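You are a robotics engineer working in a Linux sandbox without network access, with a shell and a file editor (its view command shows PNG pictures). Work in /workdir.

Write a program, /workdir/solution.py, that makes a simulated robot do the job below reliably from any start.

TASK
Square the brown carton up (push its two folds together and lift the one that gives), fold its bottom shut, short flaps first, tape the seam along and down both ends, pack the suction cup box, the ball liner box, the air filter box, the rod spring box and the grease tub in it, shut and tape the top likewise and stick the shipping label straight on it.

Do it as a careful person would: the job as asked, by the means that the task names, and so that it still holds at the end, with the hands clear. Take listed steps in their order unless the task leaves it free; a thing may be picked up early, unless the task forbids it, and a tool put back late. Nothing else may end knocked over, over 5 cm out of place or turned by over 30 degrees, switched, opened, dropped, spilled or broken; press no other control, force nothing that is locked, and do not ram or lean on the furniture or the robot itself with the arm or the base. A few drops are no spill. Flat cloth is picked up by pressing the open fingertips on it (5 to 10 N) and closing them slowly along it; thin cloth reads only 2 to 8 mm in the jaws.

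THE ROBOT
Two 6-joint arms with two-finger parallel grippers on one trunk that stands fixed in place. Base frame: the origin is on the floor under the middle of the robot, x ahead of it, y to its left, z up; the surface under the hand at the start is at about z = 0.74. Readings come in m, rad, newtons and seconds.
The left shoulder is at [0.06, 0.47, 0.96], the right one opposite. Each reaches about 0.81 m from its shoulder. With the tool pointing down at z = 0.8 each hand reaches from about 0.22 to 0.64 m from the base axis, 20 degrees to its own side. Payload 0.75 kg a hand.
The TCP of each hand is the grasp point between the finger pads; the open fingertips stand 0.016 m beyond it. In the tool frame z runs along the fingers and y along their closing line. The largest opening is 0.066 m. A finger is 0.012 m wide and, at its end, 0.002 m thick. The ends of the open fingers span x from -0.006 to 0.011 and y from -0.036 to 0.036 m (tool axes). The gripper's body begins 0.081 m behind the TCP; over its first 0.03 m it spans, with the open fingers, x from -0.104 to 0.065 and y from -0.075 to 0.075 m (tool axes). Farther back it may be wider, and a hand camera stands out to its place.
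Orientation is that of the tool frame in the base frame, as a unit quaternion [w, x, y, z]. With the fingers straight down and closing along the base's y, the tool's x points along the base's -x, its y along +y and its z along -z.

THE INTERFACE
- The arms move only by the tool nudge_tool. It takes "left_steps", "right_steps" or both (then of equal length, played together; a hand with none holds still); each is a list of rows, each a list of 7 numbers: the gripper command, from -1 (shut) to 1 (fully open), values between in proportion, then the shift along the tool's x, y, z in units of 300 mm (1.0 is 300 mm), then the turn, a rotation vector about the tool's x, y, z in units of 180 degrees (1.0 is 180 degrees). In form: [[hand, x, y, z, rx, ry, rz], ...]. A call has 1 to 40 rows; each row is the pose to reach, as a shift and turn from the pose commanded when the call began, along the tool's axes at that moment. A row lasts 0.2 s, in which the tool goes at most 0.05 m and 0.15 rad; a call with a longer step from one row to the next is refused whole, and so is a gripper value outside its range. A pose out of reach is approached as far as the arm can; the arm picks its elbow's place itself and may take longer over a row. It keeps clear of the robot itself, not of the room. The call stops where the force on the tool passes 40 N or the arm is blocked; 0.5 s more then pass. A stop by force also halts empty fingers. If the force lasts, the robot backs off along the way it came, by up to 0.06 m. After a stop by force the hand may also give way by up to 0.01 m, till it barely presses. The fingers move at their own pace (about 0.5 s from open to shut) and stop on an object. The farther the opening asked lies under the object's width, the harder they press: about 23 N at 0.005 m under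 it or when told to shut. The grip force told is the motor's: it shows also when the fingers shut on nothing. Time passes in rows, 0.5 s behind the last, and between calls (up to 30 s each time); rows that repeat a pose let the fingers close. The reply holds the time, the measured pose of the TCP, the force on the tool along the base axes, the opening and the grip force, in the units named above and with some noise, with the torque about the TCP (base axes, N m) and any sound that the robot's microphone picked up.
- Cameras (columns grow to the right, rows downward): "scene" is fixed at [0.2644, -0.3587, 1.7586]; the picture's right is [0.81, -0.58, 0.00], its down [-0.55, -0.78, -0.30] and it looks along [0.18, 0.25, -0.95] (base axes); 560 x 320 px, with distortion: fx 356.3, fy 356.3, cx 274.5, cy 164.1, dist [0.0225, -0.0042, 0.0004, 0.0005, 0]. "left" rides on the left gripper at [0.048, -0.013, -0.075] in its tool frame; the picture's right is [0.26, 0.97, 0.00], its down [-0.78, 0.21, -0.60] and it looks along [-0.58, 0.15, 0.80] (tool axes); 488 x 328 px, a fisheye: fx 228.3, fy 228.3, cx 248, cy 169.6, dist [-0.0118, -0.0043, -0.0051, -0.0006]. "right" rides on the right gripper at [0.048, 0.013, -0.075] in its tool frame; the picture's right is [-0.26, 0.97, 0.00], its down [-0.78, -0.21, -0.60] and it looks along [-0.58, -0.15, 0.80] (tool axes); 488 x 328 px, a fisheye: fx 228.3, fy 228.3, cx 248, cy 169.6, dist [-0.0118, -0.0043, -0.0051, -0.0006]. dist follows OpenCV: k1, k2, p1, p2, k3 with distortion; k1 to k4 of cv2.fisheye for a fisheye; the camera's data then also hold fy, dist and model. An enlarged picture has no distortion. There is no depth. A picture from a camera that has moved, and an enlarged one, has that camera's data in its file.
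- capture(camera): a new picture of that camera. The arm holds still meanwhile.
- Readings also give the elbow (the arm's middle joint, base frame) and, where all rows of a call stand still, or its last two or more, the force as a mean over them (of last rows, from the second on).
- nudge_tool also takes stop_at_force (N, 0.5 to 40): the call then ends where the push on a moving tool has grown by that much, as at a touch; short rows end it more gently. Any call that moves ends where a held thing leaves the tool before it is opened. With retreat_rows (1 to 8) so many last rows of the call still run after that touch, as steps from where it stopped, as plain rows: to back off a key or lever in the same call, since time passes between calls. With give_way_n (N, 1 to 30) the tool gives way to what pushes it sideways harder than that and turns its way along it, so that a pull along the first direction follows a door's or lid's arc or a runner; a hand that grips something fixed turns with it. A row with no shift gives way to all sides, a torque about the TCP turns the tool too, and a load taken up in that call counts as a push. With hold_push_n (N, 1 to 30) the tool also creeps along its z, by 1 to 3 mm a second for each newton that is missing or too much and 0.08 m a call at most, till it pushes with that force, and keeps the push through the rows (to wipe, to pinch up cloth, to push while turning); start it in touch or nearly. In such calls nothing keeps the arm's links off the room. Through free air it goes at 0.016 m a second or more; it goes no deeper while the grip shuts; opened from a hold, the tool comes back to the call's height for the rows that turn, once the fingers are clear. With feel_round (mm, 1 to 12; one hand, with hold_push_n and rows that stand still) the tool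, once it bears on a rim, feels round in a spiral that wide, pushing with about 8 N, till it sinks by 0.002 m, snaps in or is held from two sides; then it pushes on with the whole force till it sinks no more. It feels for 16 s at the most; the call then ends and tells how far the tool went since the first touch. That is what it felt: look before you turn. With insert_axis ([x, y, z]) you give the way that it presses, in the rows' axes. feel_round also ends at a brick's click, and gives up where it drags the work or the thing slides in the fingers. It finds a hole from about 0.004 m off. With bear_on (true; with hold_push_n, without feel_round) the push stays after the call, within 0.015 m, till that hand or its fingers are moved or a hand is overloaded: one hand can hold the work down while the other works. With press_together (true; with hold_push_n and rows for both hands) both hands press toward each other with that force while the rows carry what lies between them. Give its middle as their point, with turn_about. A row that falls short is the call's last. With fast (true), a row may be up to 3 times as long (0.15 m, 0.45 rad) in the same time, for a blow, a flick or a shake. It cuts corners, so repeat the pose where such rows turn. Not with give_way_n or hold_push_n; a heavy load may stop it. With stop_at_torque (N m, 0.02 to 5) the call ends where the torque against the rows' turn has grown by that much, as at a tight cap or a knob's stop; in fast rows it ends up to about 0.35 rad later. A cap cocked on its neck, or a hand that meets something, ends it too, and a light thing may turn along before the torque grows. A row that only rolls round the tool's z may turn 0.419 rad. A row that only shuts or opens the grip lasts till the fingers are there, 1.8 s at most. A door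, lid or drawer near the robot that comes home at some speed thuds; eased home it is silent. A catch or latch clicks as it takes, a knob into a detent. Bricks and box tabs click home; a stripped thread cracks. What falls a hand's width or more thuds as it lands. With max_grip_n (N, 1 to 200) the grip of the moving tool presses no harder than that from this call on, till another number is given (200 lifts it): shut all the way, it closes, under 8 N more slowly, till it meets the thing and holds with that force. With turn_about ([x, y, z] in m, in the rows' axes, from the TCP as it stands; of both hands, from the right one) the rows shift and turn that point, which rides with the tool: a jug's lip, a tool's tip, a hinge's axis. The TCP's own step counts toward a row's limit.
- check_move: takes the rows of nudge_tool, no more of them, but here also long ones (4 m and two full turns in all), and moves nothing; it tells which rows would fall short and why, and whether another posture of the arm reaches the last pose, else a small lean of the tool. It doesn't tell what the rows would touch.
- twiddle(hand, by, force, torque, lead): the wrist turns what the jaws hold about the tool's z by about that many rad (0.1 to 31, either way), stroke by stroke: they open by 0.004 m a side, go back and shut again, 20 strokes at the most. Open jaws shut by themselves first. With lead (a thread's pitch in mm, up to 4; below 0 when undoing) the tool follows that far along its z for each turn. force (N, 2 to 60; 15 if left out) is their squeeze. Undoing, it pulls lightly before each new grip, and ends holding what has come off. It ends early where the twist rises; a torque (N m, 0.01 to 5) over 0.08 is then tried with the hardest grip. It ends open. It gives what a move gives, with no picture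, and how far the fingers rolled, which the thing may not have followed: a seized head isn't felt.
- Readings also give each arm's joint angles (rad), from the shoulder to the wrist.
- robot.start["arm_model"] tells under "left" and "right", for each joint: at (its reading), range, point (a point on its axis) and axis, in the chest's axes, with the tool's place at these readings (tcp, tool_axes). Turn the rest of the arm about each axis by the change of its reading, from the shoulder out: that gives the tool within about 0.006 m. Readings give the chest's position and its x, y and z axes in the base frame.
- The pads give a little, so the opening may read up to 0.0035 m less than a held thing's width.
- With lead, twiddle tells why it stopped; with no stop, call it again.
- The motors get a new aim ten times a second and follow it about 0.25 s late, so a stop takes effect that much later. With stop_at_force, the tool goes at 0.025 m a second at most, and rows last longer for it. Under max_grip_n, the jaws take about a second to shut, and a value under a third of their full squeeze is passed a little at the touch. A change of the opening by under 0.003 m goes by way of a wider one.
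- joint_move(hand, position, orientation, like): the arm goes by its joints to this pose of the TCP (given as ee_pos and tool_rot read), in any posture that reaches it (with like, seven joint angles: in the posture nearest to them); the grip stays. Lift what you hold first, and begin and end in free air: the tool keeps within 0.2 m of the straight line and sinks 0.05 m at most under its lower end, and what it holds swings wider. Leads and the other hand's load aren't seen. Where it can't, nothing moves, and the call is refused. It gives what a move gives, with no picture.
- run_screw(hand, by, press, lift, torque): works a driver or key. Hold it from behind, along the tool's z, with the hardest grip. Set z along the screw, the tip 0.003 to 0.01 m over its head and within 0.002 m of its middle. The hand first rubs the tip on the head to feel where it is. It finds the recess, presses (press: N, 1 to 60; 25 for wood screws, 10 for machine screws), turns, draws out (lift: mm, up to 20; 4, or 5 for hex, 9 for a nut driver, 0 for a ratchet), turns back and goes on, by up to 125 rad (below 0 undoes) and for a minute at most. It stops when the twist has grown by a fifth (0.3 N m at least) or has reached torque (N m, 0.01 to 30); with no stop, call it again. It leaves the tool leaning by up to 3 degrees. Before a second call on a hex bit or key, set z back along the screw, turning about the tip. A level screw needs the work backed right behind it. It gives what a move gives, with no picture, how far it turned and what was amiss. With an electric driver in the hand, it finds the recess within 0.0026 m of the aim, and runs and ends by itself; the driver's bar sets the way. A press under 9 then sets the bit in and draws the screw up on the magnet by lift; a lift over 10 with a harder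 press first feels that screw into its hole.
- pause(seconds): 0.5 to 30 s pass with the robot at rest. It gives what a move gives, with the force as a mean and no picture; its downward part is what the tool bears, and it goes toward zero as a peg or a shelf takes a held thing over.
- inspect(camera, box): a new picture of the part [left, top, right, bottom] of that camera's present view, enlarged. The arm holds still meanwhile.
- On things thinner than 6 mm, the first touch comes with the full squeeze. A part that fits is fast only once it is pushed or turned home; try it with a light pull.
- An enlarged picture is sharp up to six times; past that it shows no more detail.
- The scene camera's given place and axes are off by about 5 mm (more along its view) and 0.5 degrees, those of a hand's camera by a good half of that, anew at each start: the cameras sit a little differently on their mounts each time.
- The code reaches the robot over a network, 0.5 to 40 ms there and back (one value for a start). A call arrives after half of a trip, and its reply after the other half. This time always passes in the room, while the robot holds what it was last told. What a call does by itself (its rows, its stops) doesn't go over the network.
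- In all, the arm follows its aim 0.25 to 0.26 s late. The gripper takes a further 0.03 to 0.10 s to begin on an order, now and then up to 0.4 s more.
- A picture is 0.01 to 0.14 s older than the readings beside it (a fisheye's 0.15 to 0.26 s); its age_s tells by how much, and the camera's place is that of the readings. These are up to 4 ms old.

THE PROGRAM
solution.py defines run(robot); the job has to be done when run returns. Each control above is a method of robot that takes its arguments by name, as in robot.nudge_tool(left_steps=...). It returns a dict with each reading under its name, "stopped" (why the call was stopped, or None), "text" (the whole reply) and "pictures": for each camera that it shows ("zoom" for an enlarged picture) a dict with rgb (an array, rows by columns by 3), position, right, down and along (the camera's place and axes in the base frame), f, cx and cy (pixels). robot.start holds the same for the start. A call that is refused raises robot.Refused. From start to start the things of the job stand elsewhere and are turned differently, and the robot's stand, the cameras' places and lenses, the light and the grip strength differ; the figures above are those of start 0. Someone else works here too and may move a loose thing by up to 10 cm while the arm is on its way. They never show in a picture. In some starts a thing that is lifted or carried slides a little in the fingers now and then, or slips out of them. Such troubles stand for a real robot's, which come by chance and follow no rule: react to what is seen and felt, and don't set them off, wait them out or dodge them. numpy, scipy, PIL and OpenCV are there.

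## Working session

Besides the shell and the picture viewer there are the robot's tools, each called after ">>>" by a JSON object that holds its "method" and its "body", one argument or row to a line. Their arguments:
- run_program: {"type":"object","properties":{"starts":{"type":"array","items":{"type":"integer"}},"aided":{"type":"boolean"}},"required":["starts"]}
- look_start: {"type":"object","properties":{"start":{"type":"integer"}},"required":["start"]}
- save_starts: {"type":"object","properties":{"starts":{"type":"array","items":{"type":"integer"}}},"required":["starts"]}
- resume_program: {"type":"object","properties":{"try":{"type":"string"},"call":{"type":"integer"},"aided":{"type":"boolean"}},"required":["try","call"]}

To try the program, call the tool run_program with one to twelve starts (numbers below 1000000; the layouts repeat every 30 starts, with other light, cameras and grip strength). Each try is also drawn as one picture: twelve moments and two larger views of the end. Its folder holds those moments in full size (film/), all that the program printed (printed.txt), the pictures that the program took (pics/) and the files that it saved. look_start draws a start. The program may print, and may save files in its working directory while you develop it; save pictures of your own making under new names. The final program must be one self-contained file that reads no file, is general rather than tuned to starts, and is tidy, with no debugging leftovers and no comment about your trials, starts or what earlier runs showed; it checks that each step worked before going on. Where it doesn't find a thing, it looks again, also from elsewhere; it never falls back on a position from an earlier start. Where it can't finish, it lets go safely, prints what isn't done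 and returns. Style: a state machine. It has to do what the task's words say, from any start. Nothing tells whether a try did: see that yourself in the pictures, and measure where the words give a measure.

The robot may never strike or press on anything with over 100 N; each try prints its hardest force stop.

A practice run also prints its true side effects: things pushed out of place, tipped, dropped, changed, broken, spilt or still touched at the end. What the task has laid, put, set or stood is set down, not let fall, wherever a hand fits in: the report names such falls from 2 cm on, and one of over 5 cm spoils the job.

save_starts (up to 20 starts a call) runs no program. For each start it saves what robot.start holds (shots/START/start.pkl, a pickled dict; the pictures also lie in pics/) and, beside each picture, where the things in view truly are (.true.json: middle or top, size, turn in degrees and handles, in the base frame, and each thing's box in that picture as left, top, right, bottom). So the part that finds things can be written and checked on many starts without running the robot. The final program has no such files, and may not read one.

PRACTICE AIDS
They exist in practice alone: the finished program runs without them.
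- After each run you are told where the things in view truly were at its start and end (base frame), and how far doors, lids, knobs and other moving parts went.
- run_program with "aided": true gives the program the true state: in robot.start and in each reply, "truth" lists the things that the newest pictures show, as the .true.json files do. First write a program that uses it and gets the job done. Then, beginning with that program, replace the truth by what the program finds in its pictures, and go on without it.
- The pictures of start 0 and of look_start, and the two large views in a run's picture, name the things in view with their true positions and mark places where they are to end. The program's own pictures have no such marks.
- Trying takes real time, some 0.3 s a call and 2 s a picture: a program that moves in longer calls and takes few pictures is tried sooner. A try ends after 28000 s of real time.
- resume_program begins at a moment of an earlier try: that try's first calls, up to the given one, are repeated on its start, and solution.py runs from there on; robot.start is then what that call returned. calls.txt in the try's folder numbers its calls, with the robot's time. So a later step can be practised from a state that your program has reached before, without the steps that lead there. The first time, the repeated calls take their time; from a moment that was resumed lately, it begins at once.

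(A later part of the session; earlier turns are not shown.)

View /workdir/tmp/a.png

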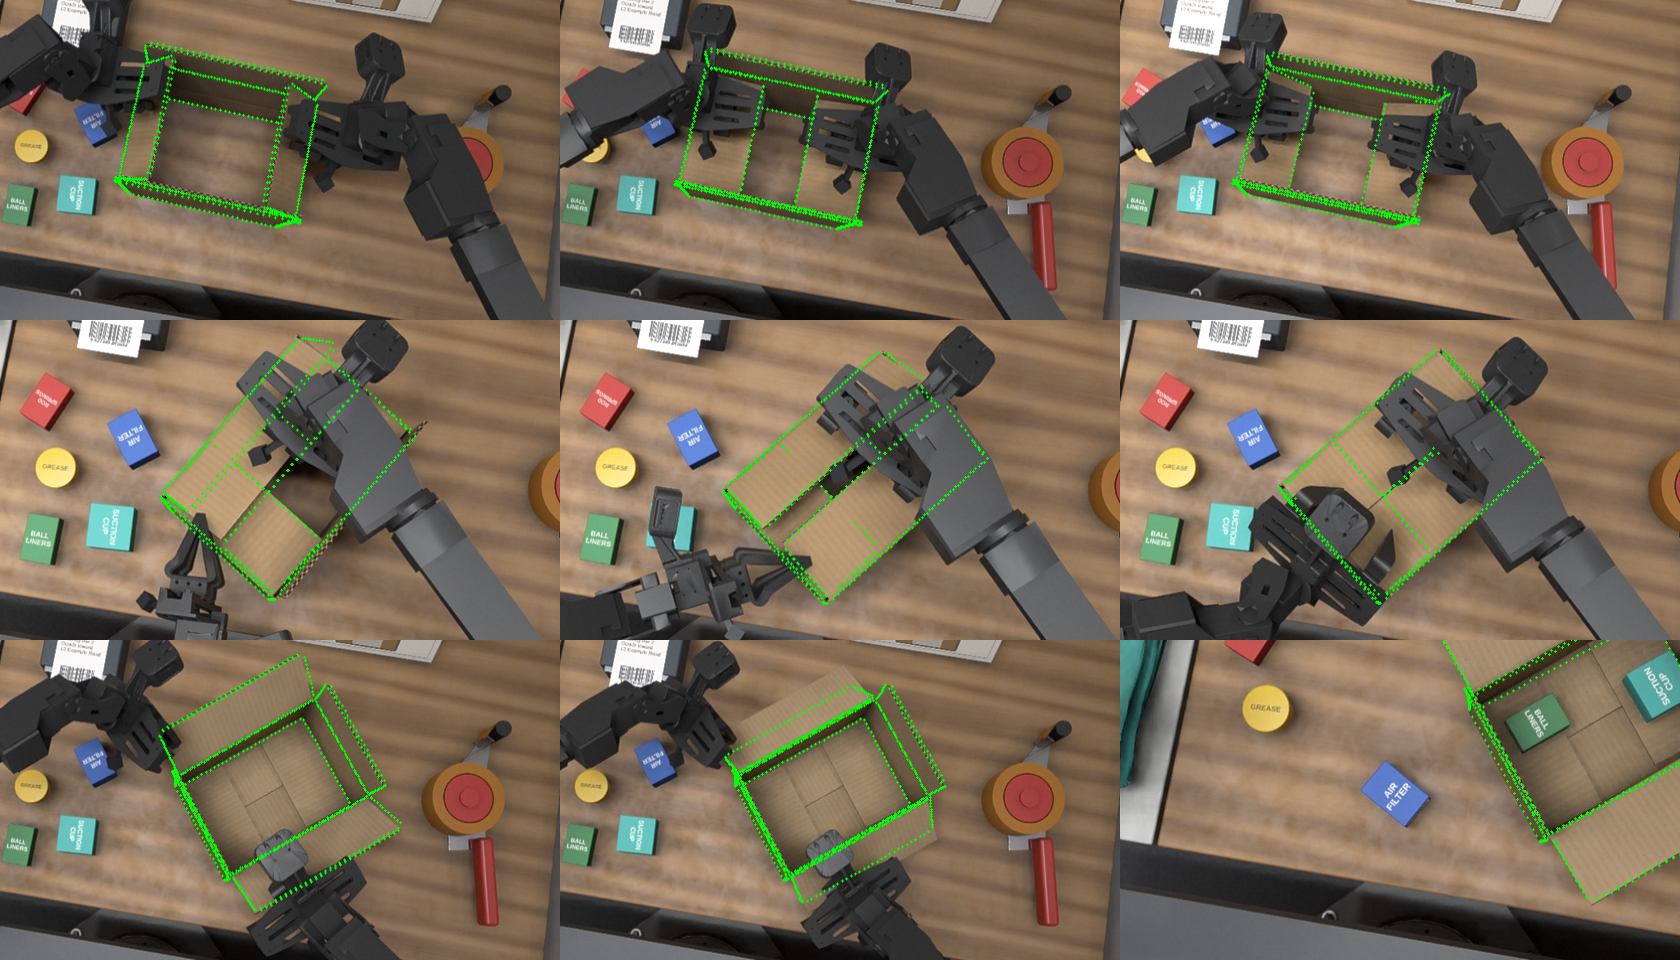

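```bash
cd /workdir; ls; wc -l f/*.py dev/*.py; cat f/a_geometry.py f/b_arms.py
```

```text
__pycache__
dev
f
pics
runs
shots
solution.py
start0
tmp
   141 f/a_geometry.py
   294 f/b_arms.py
   121 f/c_things.py
   364 f/d_vision.py
    21 f/z_dev.py
   103 dev/base.py
    59 dev/c1.py
    66 dev/dbg.py
    13 dev/e1.py
    25 dev/e10.py
    31 dev/e11.py
    33 dev/e12.py
     8 dev/e13.py
    26 dev/e14.py
     9 dev/e15.py
    10 dev/e16.py
     9 dev/e17.py
    11 dev/e18.py
    16 dev/e19.py
    20 dev/e2.py
    20 dev/e20.py
    23 dev/e21.py
    16 dev/e3.py
    17 dev/e4.py
    40 dev/e5.py
     9 dev/e6.py
    20 dev/e7.py
    22 dev/e8.py
     5 dev/e9.py
    31 dev/gunx.py
   127 dev/motion.py
    13 dev/rec.py
    35 dev/s1.py
    47 dev/s2.py
    71 dev/s3.py
    38 dev/s4.py
   149 dev/s5.py
    35 dev/s6.py
  2098 total
"""Square up a flat carton, fold and tape its bottom, pack it, shut and tape its top, and label it.

Lengths are in metres and angles in degrees (joint angles in radians), all in the robot's base frame.
A pose is (position, axes); a key is a pose that may carry a grip opening as its third member.
"""
import itertools
import math
from collections import namedtuple

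import cv2
import numpy as np
from scipy.optimize import least_squares, minimize
from scipy.spatial.transform import Rotation


class Trouble(Exception):
    """A step could not be carried out as planned."""


# ---------------------------------------------------------------- geometry

def V(*values):
    return np.array(values, float)


AHEAD, LEFT, UP = np.eye(3)
FLAT = V(1, 1, 0)
TABLE = 0.74


def norm(v):
    return math.sqrt(v @ v)


def unit(v):
    return v / norm(v)


def cosd(angle):
    return math.cos(math.radians(angle))


def sind(angle):
    return math.sin(math.radians(angle))


def cross(a, b):
    return V(a[1] * b[2] - a[2] * b[1], a[2] * b[0] - a[0] * b[2], a[0] * b[1] - a[1] * b[0])


def rmat(vector):
    return cv2.Rodrigues(np.asarray(vector, float))[0]


def rvec(R):
    return Rotation.from_matrix(R).as_rotvec()


def rot(axis, angle):
    return rmat(unit(axis) * math.radians(angle))


def rotz(angle):
    return rot(UP, angle)


def heading(angle):
    return V(cosd(angle), sind(angle), 0)


def bearing(v):
    return math.degrees(math.atan2(v[1], v[0]))


def wrap(angle, period=360):
    return (angle + period / 2) % period - period / 2


def frame(z, x):
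    """Axes with the given z, and with x as near to the given direction as it can be."""
    y = unit(cross(z, x))
    return np.column_stack([cross(y, unit(z)), y, unit(z)])


def leaning(toward, angle, x):
    """Axes of a tool that points down while its body leans toward a level direction."""
    return frame(-UP * cosd(angle) - unit(toward) * sind(angle), x)


def raised(key, height):
    return (key[0] + UP * height, *key[1:])


Box = namedtuple('Box', 'centre axes half')
CORNERS = np.array(list(itertools.product((-1., 1.), repeat=3)))


def block(x, y, z, scale=1.0):
    """A box that spans these ranges."""
    ends = np.array([x, y, z], float) * scale
    return Box(ends.mean(1), np.eye(3), np.abs(ends[:, 1] - ends[:, 0]) / 2)


def placed(boxes, p, R):
    return [Box(p + R @ b.centre, R @ b.axes, b.half) for b in boxes]


def corners(box):
    return box.centre + (CORNERS * box.half) @ box.axes.T


def skin(box, step):
    """Points all over the faces of a box."""
    grid = np.stack(np.meshgrid(*[np.linspace(-h, h, int(2 * h / step) + 2) for h in box.half], indexing='ij'), -1)
    outer = np.ones(grid.shape[:3], bool)
    outer[1:-1, 1:-1, 1:-1] = False
    return box.centre + grid[outer] @ box.axes.T


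class Solids:
    """Boxes against which many points or lines of sight are tested at once."""

    def __init__(self, boxes):
        self.centre, self.axes, self.half = (np.array(part) for part in zip(*boxes))

    def gap(self, points):
        """The least distance from the points to any box; below zero inside one."""
        middle = points.mean(0)
        spread = np.linalg.norm(points - middle, axis=1).max()
        rough = (np.abs((middle - self.centre)[:, None] @ self.axes)[:, 0] - self.half).max(1)
        near = rough <= max(rough.min(), spread + 0.05)
        out = np.abs((points - self.centre[near, None]) @ self.axes[near]) - self.half[near, None]
        return float((np.linalg.norm(np.maximum(out, 0), axis=2) + np.minimum(out.max(2), 0)).min())

    def hide(self, points, eye, margin=0.0):
        """For each point, whether a box stands between it and the eye."""
        start = (points - self.centre[:, None]) @ self.axes
        way = (eye - points) @ self.axes + 1e-12
        reach = np.sign(way) * (self.half + margin)[:, None]
        enter, leave = ((-reach - start) / way).max(2), ((reach - start) / way).min(2)
        return ((leave > np.maximum(enter, 0)) & (enter < 1)).any(0)


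# ---------------------------------------------------------------- the arms

HANDS = ('left', 'right')
OTHER = {'left': 'right', 'right': 'left'}
OPEN = 0.066
TIP = V(0.0025, 0, 0.016)                               # the fingertips in the tool frame
SAG = V(0, 0.003, 0.003, 0.015, 0.015, 0.03)            # rad that a joint yields to 1 N m
STICK = V(0.003, 0.010, 0.006, 0.0015, 0.0015, 0.004)   # rad that a joint loses to friction
PALM = [block(*spans, scale=0.001) for spans in (
    ((-19, 19), (-75, 75), (-81, -100)), ((19, 62), (-26, 26), (-70, -92)), ((-115, -60), (-25, 25), (-92, -140)),
    ((-60, -19), (-15, 15), (-85, -115)), ((-30, 30), (-32, 32), (-100, -230)))]
PALM_POINTS = np.vstack([skin(box, step) for box, step in zip(PALM, (0.015, 0.015, 0.018, 0.02, 0.035))])
FINGER_POINTS = np.vstack([[V(x, y, 16 - 61 * s) / 1000 for s in np.linspace(0, 1, 8)
                            for x in np.linspace(-1.5 - 19 * s, 6 + 22 * s, 3) for y in (6 * s, 2 + 22 * s)],
                           skin(block((-20, 29), (6, 24), (-45, -81), 0.001), 0.02)])
LINK_POINTS = 0.036 * np.vstack([np.eye(3), -np.eye(3), CORNERS / math.sqrt(3)])
PLATFORM = block((-0.4, 0.19), (-0.6, 0.6), (0, 0.83))


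def tip_at(point, R, opening=None, tip=TIP):
    """The key that puts the fingertips on a point."""
    return (point - R @ tip, R) if opening is None else (point - R @ tip, R, opening)


def hand_points(p, R, opening):
    finger = FINGER_POINTS + LEFT * opening / 2
    return p + np.vstack([PALM_POINTS, finger, finger * V(1, -1, 1)]) @ R.T


class Kinematics:
    """A waist, a shoulder, an elbow and a spherical wrist."""
    JOINTS = [0, 1, 3, 4, 5, 6]

    def __init__(self, model, chest):
        at, points, self.limits = (np.array(model[key])[self.JOINTS] for key in ('at', 'point', 'range'))
        mirror = model['axis'][0][2]
        self.sign = V(mirror, 1, 1, mirror, 1, mirror)
        self.shoulder = points[1] + chest
        self.upper = (rmat(UP * mirror * at[0]) @ rmat(LEFT * at[1])).T @ (points[2] - points[1]) * V(1, 0, 1)
        self.fore, self.hand = norm(points[4] - points[2]), norm(model['tcp'] - points[4])

    def chain(self, q):
        """The tool's pose, a point on each joint's axis, and the axes."""
        q = q * self.sign
        waist = rmat(UP * q[0])
        elbow = self.shoulder + waist @ rmat(LEFT * q[1]) @ self.upper
        fore = waist @ rmat(LEFT * (q[1] + q[2]))
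        wrist = elbow + self.fore * fore[:, 2]
        bent = fore @ rmat(UP * q[3]) @ rmat(LEFT * q[4])
        R = bent @ rmat(UP * q[5])
        points = np.array([self.shoulder, self.shoulder, elbow, (elbow + 2 * wrist) / 3, wrist, wrist + 0.105 * R[:, 2]])
        axes = np.array([UP, waist[:, 1], waist[:, 1], fore[:, 2], bent[:, 1], R[:, 2]]) * self.sign[:, None]
        return wrist + self.hand * R[:, 2], R, points, axes

    def pose(self, q):
        return self.chain(q)[:2]

    def postures(self, p, R):
        """The postures with the elbow up that reach a pose: one for each way that the wrist can bend."""
        w = p - self.hand * R[:, 2] - self.shoulder
        upper, offset = norm(self.upper), math.atan2(self.upper[0], self.upper[2])
        c = (w @ w - upper ** 2 - self.fore ** 2) / (2 * upper * self.fore)
        if abs(c) > 0.975:
            return []
        waist, elbow = math.atan2(w[1], w[0]), math.acos(c) + offset
        lift = math.acos(w[2] / norm(w)) - math.atan2(self.fore * math.sqrt(1 - c * c), upper + self.fore * c) - offset
        M = (rmat(UP * waist) @ rmat(LEFT * (lift + elbow))).T @ R
        bend = math.acos(min(1, max(-1, M[2, 2])))
        found = [self.sign * V(waist, lift, elbow, math.atan2(s * M[1, 2], s * M[0, 2]), s * bend,
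                               math.atan2(s * M[2, 1], -s * M[2, 0])) for s in (1, -1)]
        return [q for q in found if self.slack(q) > 0]

    def slack(self, q):
        """How far the posture is from the nearest joint limit."""
        return min((q - self.limits[:, 0]).min(), (self.limits[:, 1] - q).min()) - 0.06

    def nearest(self, p, R, q):
        return min(self.postures(p, R), key=lambda other: np.abs(other - q).sum(), default=None)

    def gravity(self, q):
        p, R, points, axes = self.chain(q)
        masses = ((0.8, 0.3 * points[1] + 0.7 * points[2]), (0.33, 0.45 * points[2] + 0.55 * points[3]),
                  (0.4, (points[3] + points[4]) / 2), (0.1, (points[4] + points[5]) / 2),
                  (0.55, p - R @ V(0.008, 0, 0.115)))
        torque = np.zeros(6)
        for n, (mass, centre) in enumerate(masses, 2):
            lever = centre - points[:n]
            torque[:n] += 9.81 * mass * (lever[:, 0] * axes[:n, 1] - lever[:, 1] * axes[:n, 0])
        return torque


class Arm:
    """One arm: its readings, the errors of its joints, and what it was last told."""

    def __init__(self, name, start):
        self.name = name
        self.kin = Kinematics(start['arm_model'][name], V(*start['chest position']))
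        self.offsets = np.zeros(6)      # true joint angles less the readings
        self.load = []                  # boxes that it carries, in the tool frame
        self.read(start)
        self.give_up_aim(sagging=True)
        self.opening = self.width

    def read(self, reply):
        name = self.name
        self.read_pose = V(*reply[name + '_ee_pos']), Rotation.from_quat(np.roll(reply[name + '_tool_rot'], -1)).as_matrix()
        self.angles = V(*reply[name + '_joint angles'])[Kinematics.JOINTS]
        self.width, self.force = reply[name + '_grip_width'], V(*reply[name + '_force'])

    def give_up_aim(self, sagging=False):
        """Take the present posture as the aim, as the robot does when a move ends early."""
        self.stick, self.trim = np.zeros(6), np.zeros(6)
        self.aim = self.angles + self.offsets
        self.told = self.command(self.aim) if sagging else self.read_pose

    def command(self, q):
        """The pose to ask for, so that the soft joints come to rest in the true posture q."""
        q = q - self.offsets
        return self.kin.pose(q - SAG * self.kin.gravity(q) + self.stick + self.trim)

    @property
    def pose(self):
        (p, R), (p0, R0), (p1, R1) = self.read_pose, self.kin.pose(self.angles), self.kin.pose(self.angles + self.offsets)
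        return p + p1 - p0, R1 @ R0.T @ R

    @property
    def goal(self):
        return self.kin.pose(self.aim)

    @property
    def tip(self):
        p, R = self.pose
        return p + R @ TIP

    @property
    def lag(self):
        """How far the tool is held off its goal."""
        return self.pose[0] - self.goal[0]

    def points(self, q, opening=None):
        """Points on the hand, the forearm and the load in a posture."""
        p, R, joints, _ = self.kin.chain(q)
        parts = [hand_points(p, R, self.opening if opening is None else opening)]
        parts += [joints[2] + (joints[4] - joints[2]) * share + LINK_POINTS for share in np.linspace(0, 1, 6)]
        return np.vstack(parts + [p + skin(box, 0.03) @ R.T for box in self.load])

    def boxes(self, q=None):
        p, R, joints, axes = self.kin.chain(self.aim if q is None else q)
        fingers = [block(x, (s * self.width / 2, s * (self.width / 2 + thick)), z) for s in (1, -1)
                   for x, thick, z in (((-0.01, 0.018), 0.012, (-0.015, 0.016)), ((-0.02, 0.029), 0.024, (-0.081, -0.015)))]
        links = [Box((a + b) / 2, frame(b - a, axes[1]), V(width, 0.035, norm(b - a) / 2 + 0.03))
                 for a, b, width in ((joints[1], joints[2], 0.055), (joints[2], joints[4], 0.04))]
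        return placed(PALM + fingers + self.load, p, R) + links

    def follow(self, keys, q, step=0.25):
        """The postures along keys from the posture q on, or None where the arm cannot follow them."""
        way = []
        for p, R, *_ in keys:
            p0, R0 = self.kin.pose(q)
            turn = rvec(R @ R0.T)
            count = math.ceil(max(norm(p - p0) / 0.2, norm(turn), 1e-6) / step)
            for share in np.arange(1, count + 1) / count:
                last, q = q, self.kin.nearest(p0 + share * (p - p0), rmat(share * turn) @ R0, q)
                if q is None or np.abs(q - last).max() > 1.0:
                    return None
            way.append(q)
        return way


class Arms:
    """Both arms, moved in true coordinates."""

    def __init__(self, robot):
        self.robot = robot
        self.left, self.right = Arm('left', robot.start), Arm('right', robot.start)
        self.heard = []

    def __getitem__(self, hand):
        return getattr(self, hand)

    def call(self, hands, control, **arguments):
        """Run a control of the robot; a move that ends early is a Trouble."""
        try:
            reply = getattr(self.robot, control)(**arguments)
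        except self.robot.Refused as refusal:
            raise Trouble(f'{control} was refused: {refusal}') from refusal
        self.left.read(reply)
        self.right.read(reply)
        lines = reply['text'].split('\n')
        self.heard += [sound for line in lines if line.startswith('heard: ') for sound in line[7:].split(', ')]
        short = [line for line in lines if 'out of reach' in line]
        if reply['stopped'] or short:
            for hand in hands:
                self[hand].give_up_aim(sagging=not reply['stopped'])
            raise Trouble(reply['stopped'] or short[0])

    def move(self, speed=0.12, turn=0.6, hold=0, **ways):
        """Move one hand or both through keys along straight lines; they pass their n-th keys together."""
        ways = {hand: [way] if isinstance(way, tuple) else list(way) for hand, way in ways.items()}
        count = max(map(len, ways.values()))
        for hand, way in ways.items():
            keys = [(*self[hand].goal, self[hand].opening)]
            for key in way + way[-1:] * (count - len(way)):
                keys.append((*key, keys[-1][2])[:3])
            ways[hand] = keys
        spans = [max(max(norm(way[n + 1][0] - way[n][0]) / speed, norm(rvec(way[n + 1][1] @ way[n][1].T)) / turn, 1e-3)
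                     for way in ways.values()) for n in range(count)]
        times = np.r_[0, np.cumsum(spans)]
        ticks = math.ceil(times[-1] / 0.2)
        phases = np.interp(np.r_[np.arange(1, ticks + 1) / ticks, np.ones(hold)] * times[-1], times, np.arange(count + 1))
        plans = {hand: self.plan(self[hand], way, phases) for hand, way in ways.items()}
        for first in range(0, len(phases), 40):
            rows = {}
            for hand, plan in plans.items():
                arm, part = self[hand], plan[first:first + 40]
                p0, R0 = arm.told
                rows[hand + '_steps'] = [[min(1.0, 2 * opening / OPEN - 1), *((p - p0) @ R0 / 0.3).tolist(),
                                          *(rvec(R0.T @ R) / math.pi).tolist()] for (p, R), opening, _ in part]
            for hand, plan in plans.items():
                self[hand].opening = plan[first:first + 40][-1][1]
            self.call(plans, 'nudge_tool', **rows)
            for hand, plan in plans.items():
                self[hand].told, _, self[hand].aim = plan[first:first + 40][-1]

    @staticmethod
    def plan(arm, keys, phases):
        """For each row: the pose to ask for, the opening and the true posture."""
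        q, rows = arm.aim, []
        for phase in phases:
            n = min(len(keys) - 2, max(0, math.ceil(phase - 1e-9) - 1))
            (p0, R0, _), (p1, R1, opening), share = keys[n], keys[n + 1], phase - n
            last, q = q, arm.kin.nearest(p0 + share * (p1 - p0), rmat(share * rvec(R1 @ R0.T)) @ R0, q)
            if q is None or np.abs(q - last).max() > 0.9:
                raise Trouble(f'the {arm.name} hand cannot reach {p1.round(3)}')
            arm.stick = np.clip(arm.stick + 2 * (q - last), -STICK, STICK)
            rows.append((arm.command(q), float(opening), q))
        return rows

    def grip(self, hand, opening, rows=4):
        self.move(**{hand: (*self[hand].goal, opening)}, hold=rows - 1)

    def settle(self, *hands):
        """Take out what the hands lag in free air."""
        for arm in map(self.__getitem__, hands):
            arm.trim = arm.trim + arm.aim - arm.angles - arm.offsets
        self.move(**{hand: self[hand].goal for hand in hands}, hold=1)

    def swing(self, hand, posture):
        """Go to a posture along the straight line between the joint angles."""
        arm = self[hand]
        start = arm.aim
        count = math.ceil(np.abs(posture - start).max() / 1.5 + 1e-9)
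        for n in range(1, count + 1):
            q = start + (posture - start) * n / count
            if n < count and abs(q[4]) < 0.25:
                q[4] = math.copysign(0.25, posture[4])
            arm.stick, arm.trim = STICK * np.sign(q - arm.aim), np.zeros(6)
            p, R = arm.command(q)
            self.call([hand], 'joint_move', hand=hand, position=p.tolist(), like=np.insert(q - arm.offsets, 2, 0).tolist(),
                      orientation=np.roll(Rotation.from_matrix(R).as_quat(), 1).tolist())
            arm.told, arm.aim = (p, R), q

    def glide(self, hand, posture):
        """The same at a gentle pace, with the wrist bent as it is."""
        arm = self[hand]
        count = math.ceil(np.abs(posture - arm.aim).max() / 0.12 + 1e-9)
        self.move(**{hand: [arm.kin.pose(q) for q in np.linspace(arm.aim, posture, count + 1)[1:]]}, speed=0.15, turn=0.5)

    def route(self, hand, posture, obstacles):
        """Postures that lead to this one clear of the obstacles and of the other arm."""
        arm = self[hand]
        solids = Solids(obstacles + self[OTHER[hand]].boxes())
        ends = [(q, solids.gap(arm.points(q))) for q in (arm.aim, posture)]

        def clear(q):
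            wanted = min([0.03] + [gap - 0.003 + 0.04 * np.abs(q - end).max() for end, gap in ends])
            return arm.kin.slack(q) > 0 and solids.gap(arm.points(q)) > wanted

        def open_line(a, b):
            return all(map(clear, np.linspace(a, b, int(np.abs(a - b).max() / 0.05) + 2)[1:]))

        lifts = [V(0, -lift, 0, 0, 0, 0) for lift in (0, 0.15, 0.3, 0.5, 0.75, 1.0)]
        starts = [arm.aim + lift for lift in lifts if open_line(arm.aim, arm.aim + lift)]
        goals = [posture + lift for lift in lifts if open_line(posture, posture + lift)]
        ways = sorted(([a, b] for a in starts for b in goals), key=lambda way: -way[0][1] - way[1][1])
        chance = np.random.default_rng(0)
        ways += [[a, (a + b) / 2 + chance.normal(0, V(0.4, 0.4, 0.4, 0.6, 0.5, 0.6)), b] for a, b in ways[:8] * 25]
        for way in ways:
            if all(map(clear, way)) and all(map(open_line, way, way[1:])):
                way = [arm.aim] + way + [posture]
                return [b for a, b in zip(way, way[1:]) if np.abs(a - b).max() > 1e-6]
        raise Trouble(f'there is no free way for the {hand} hand')
```

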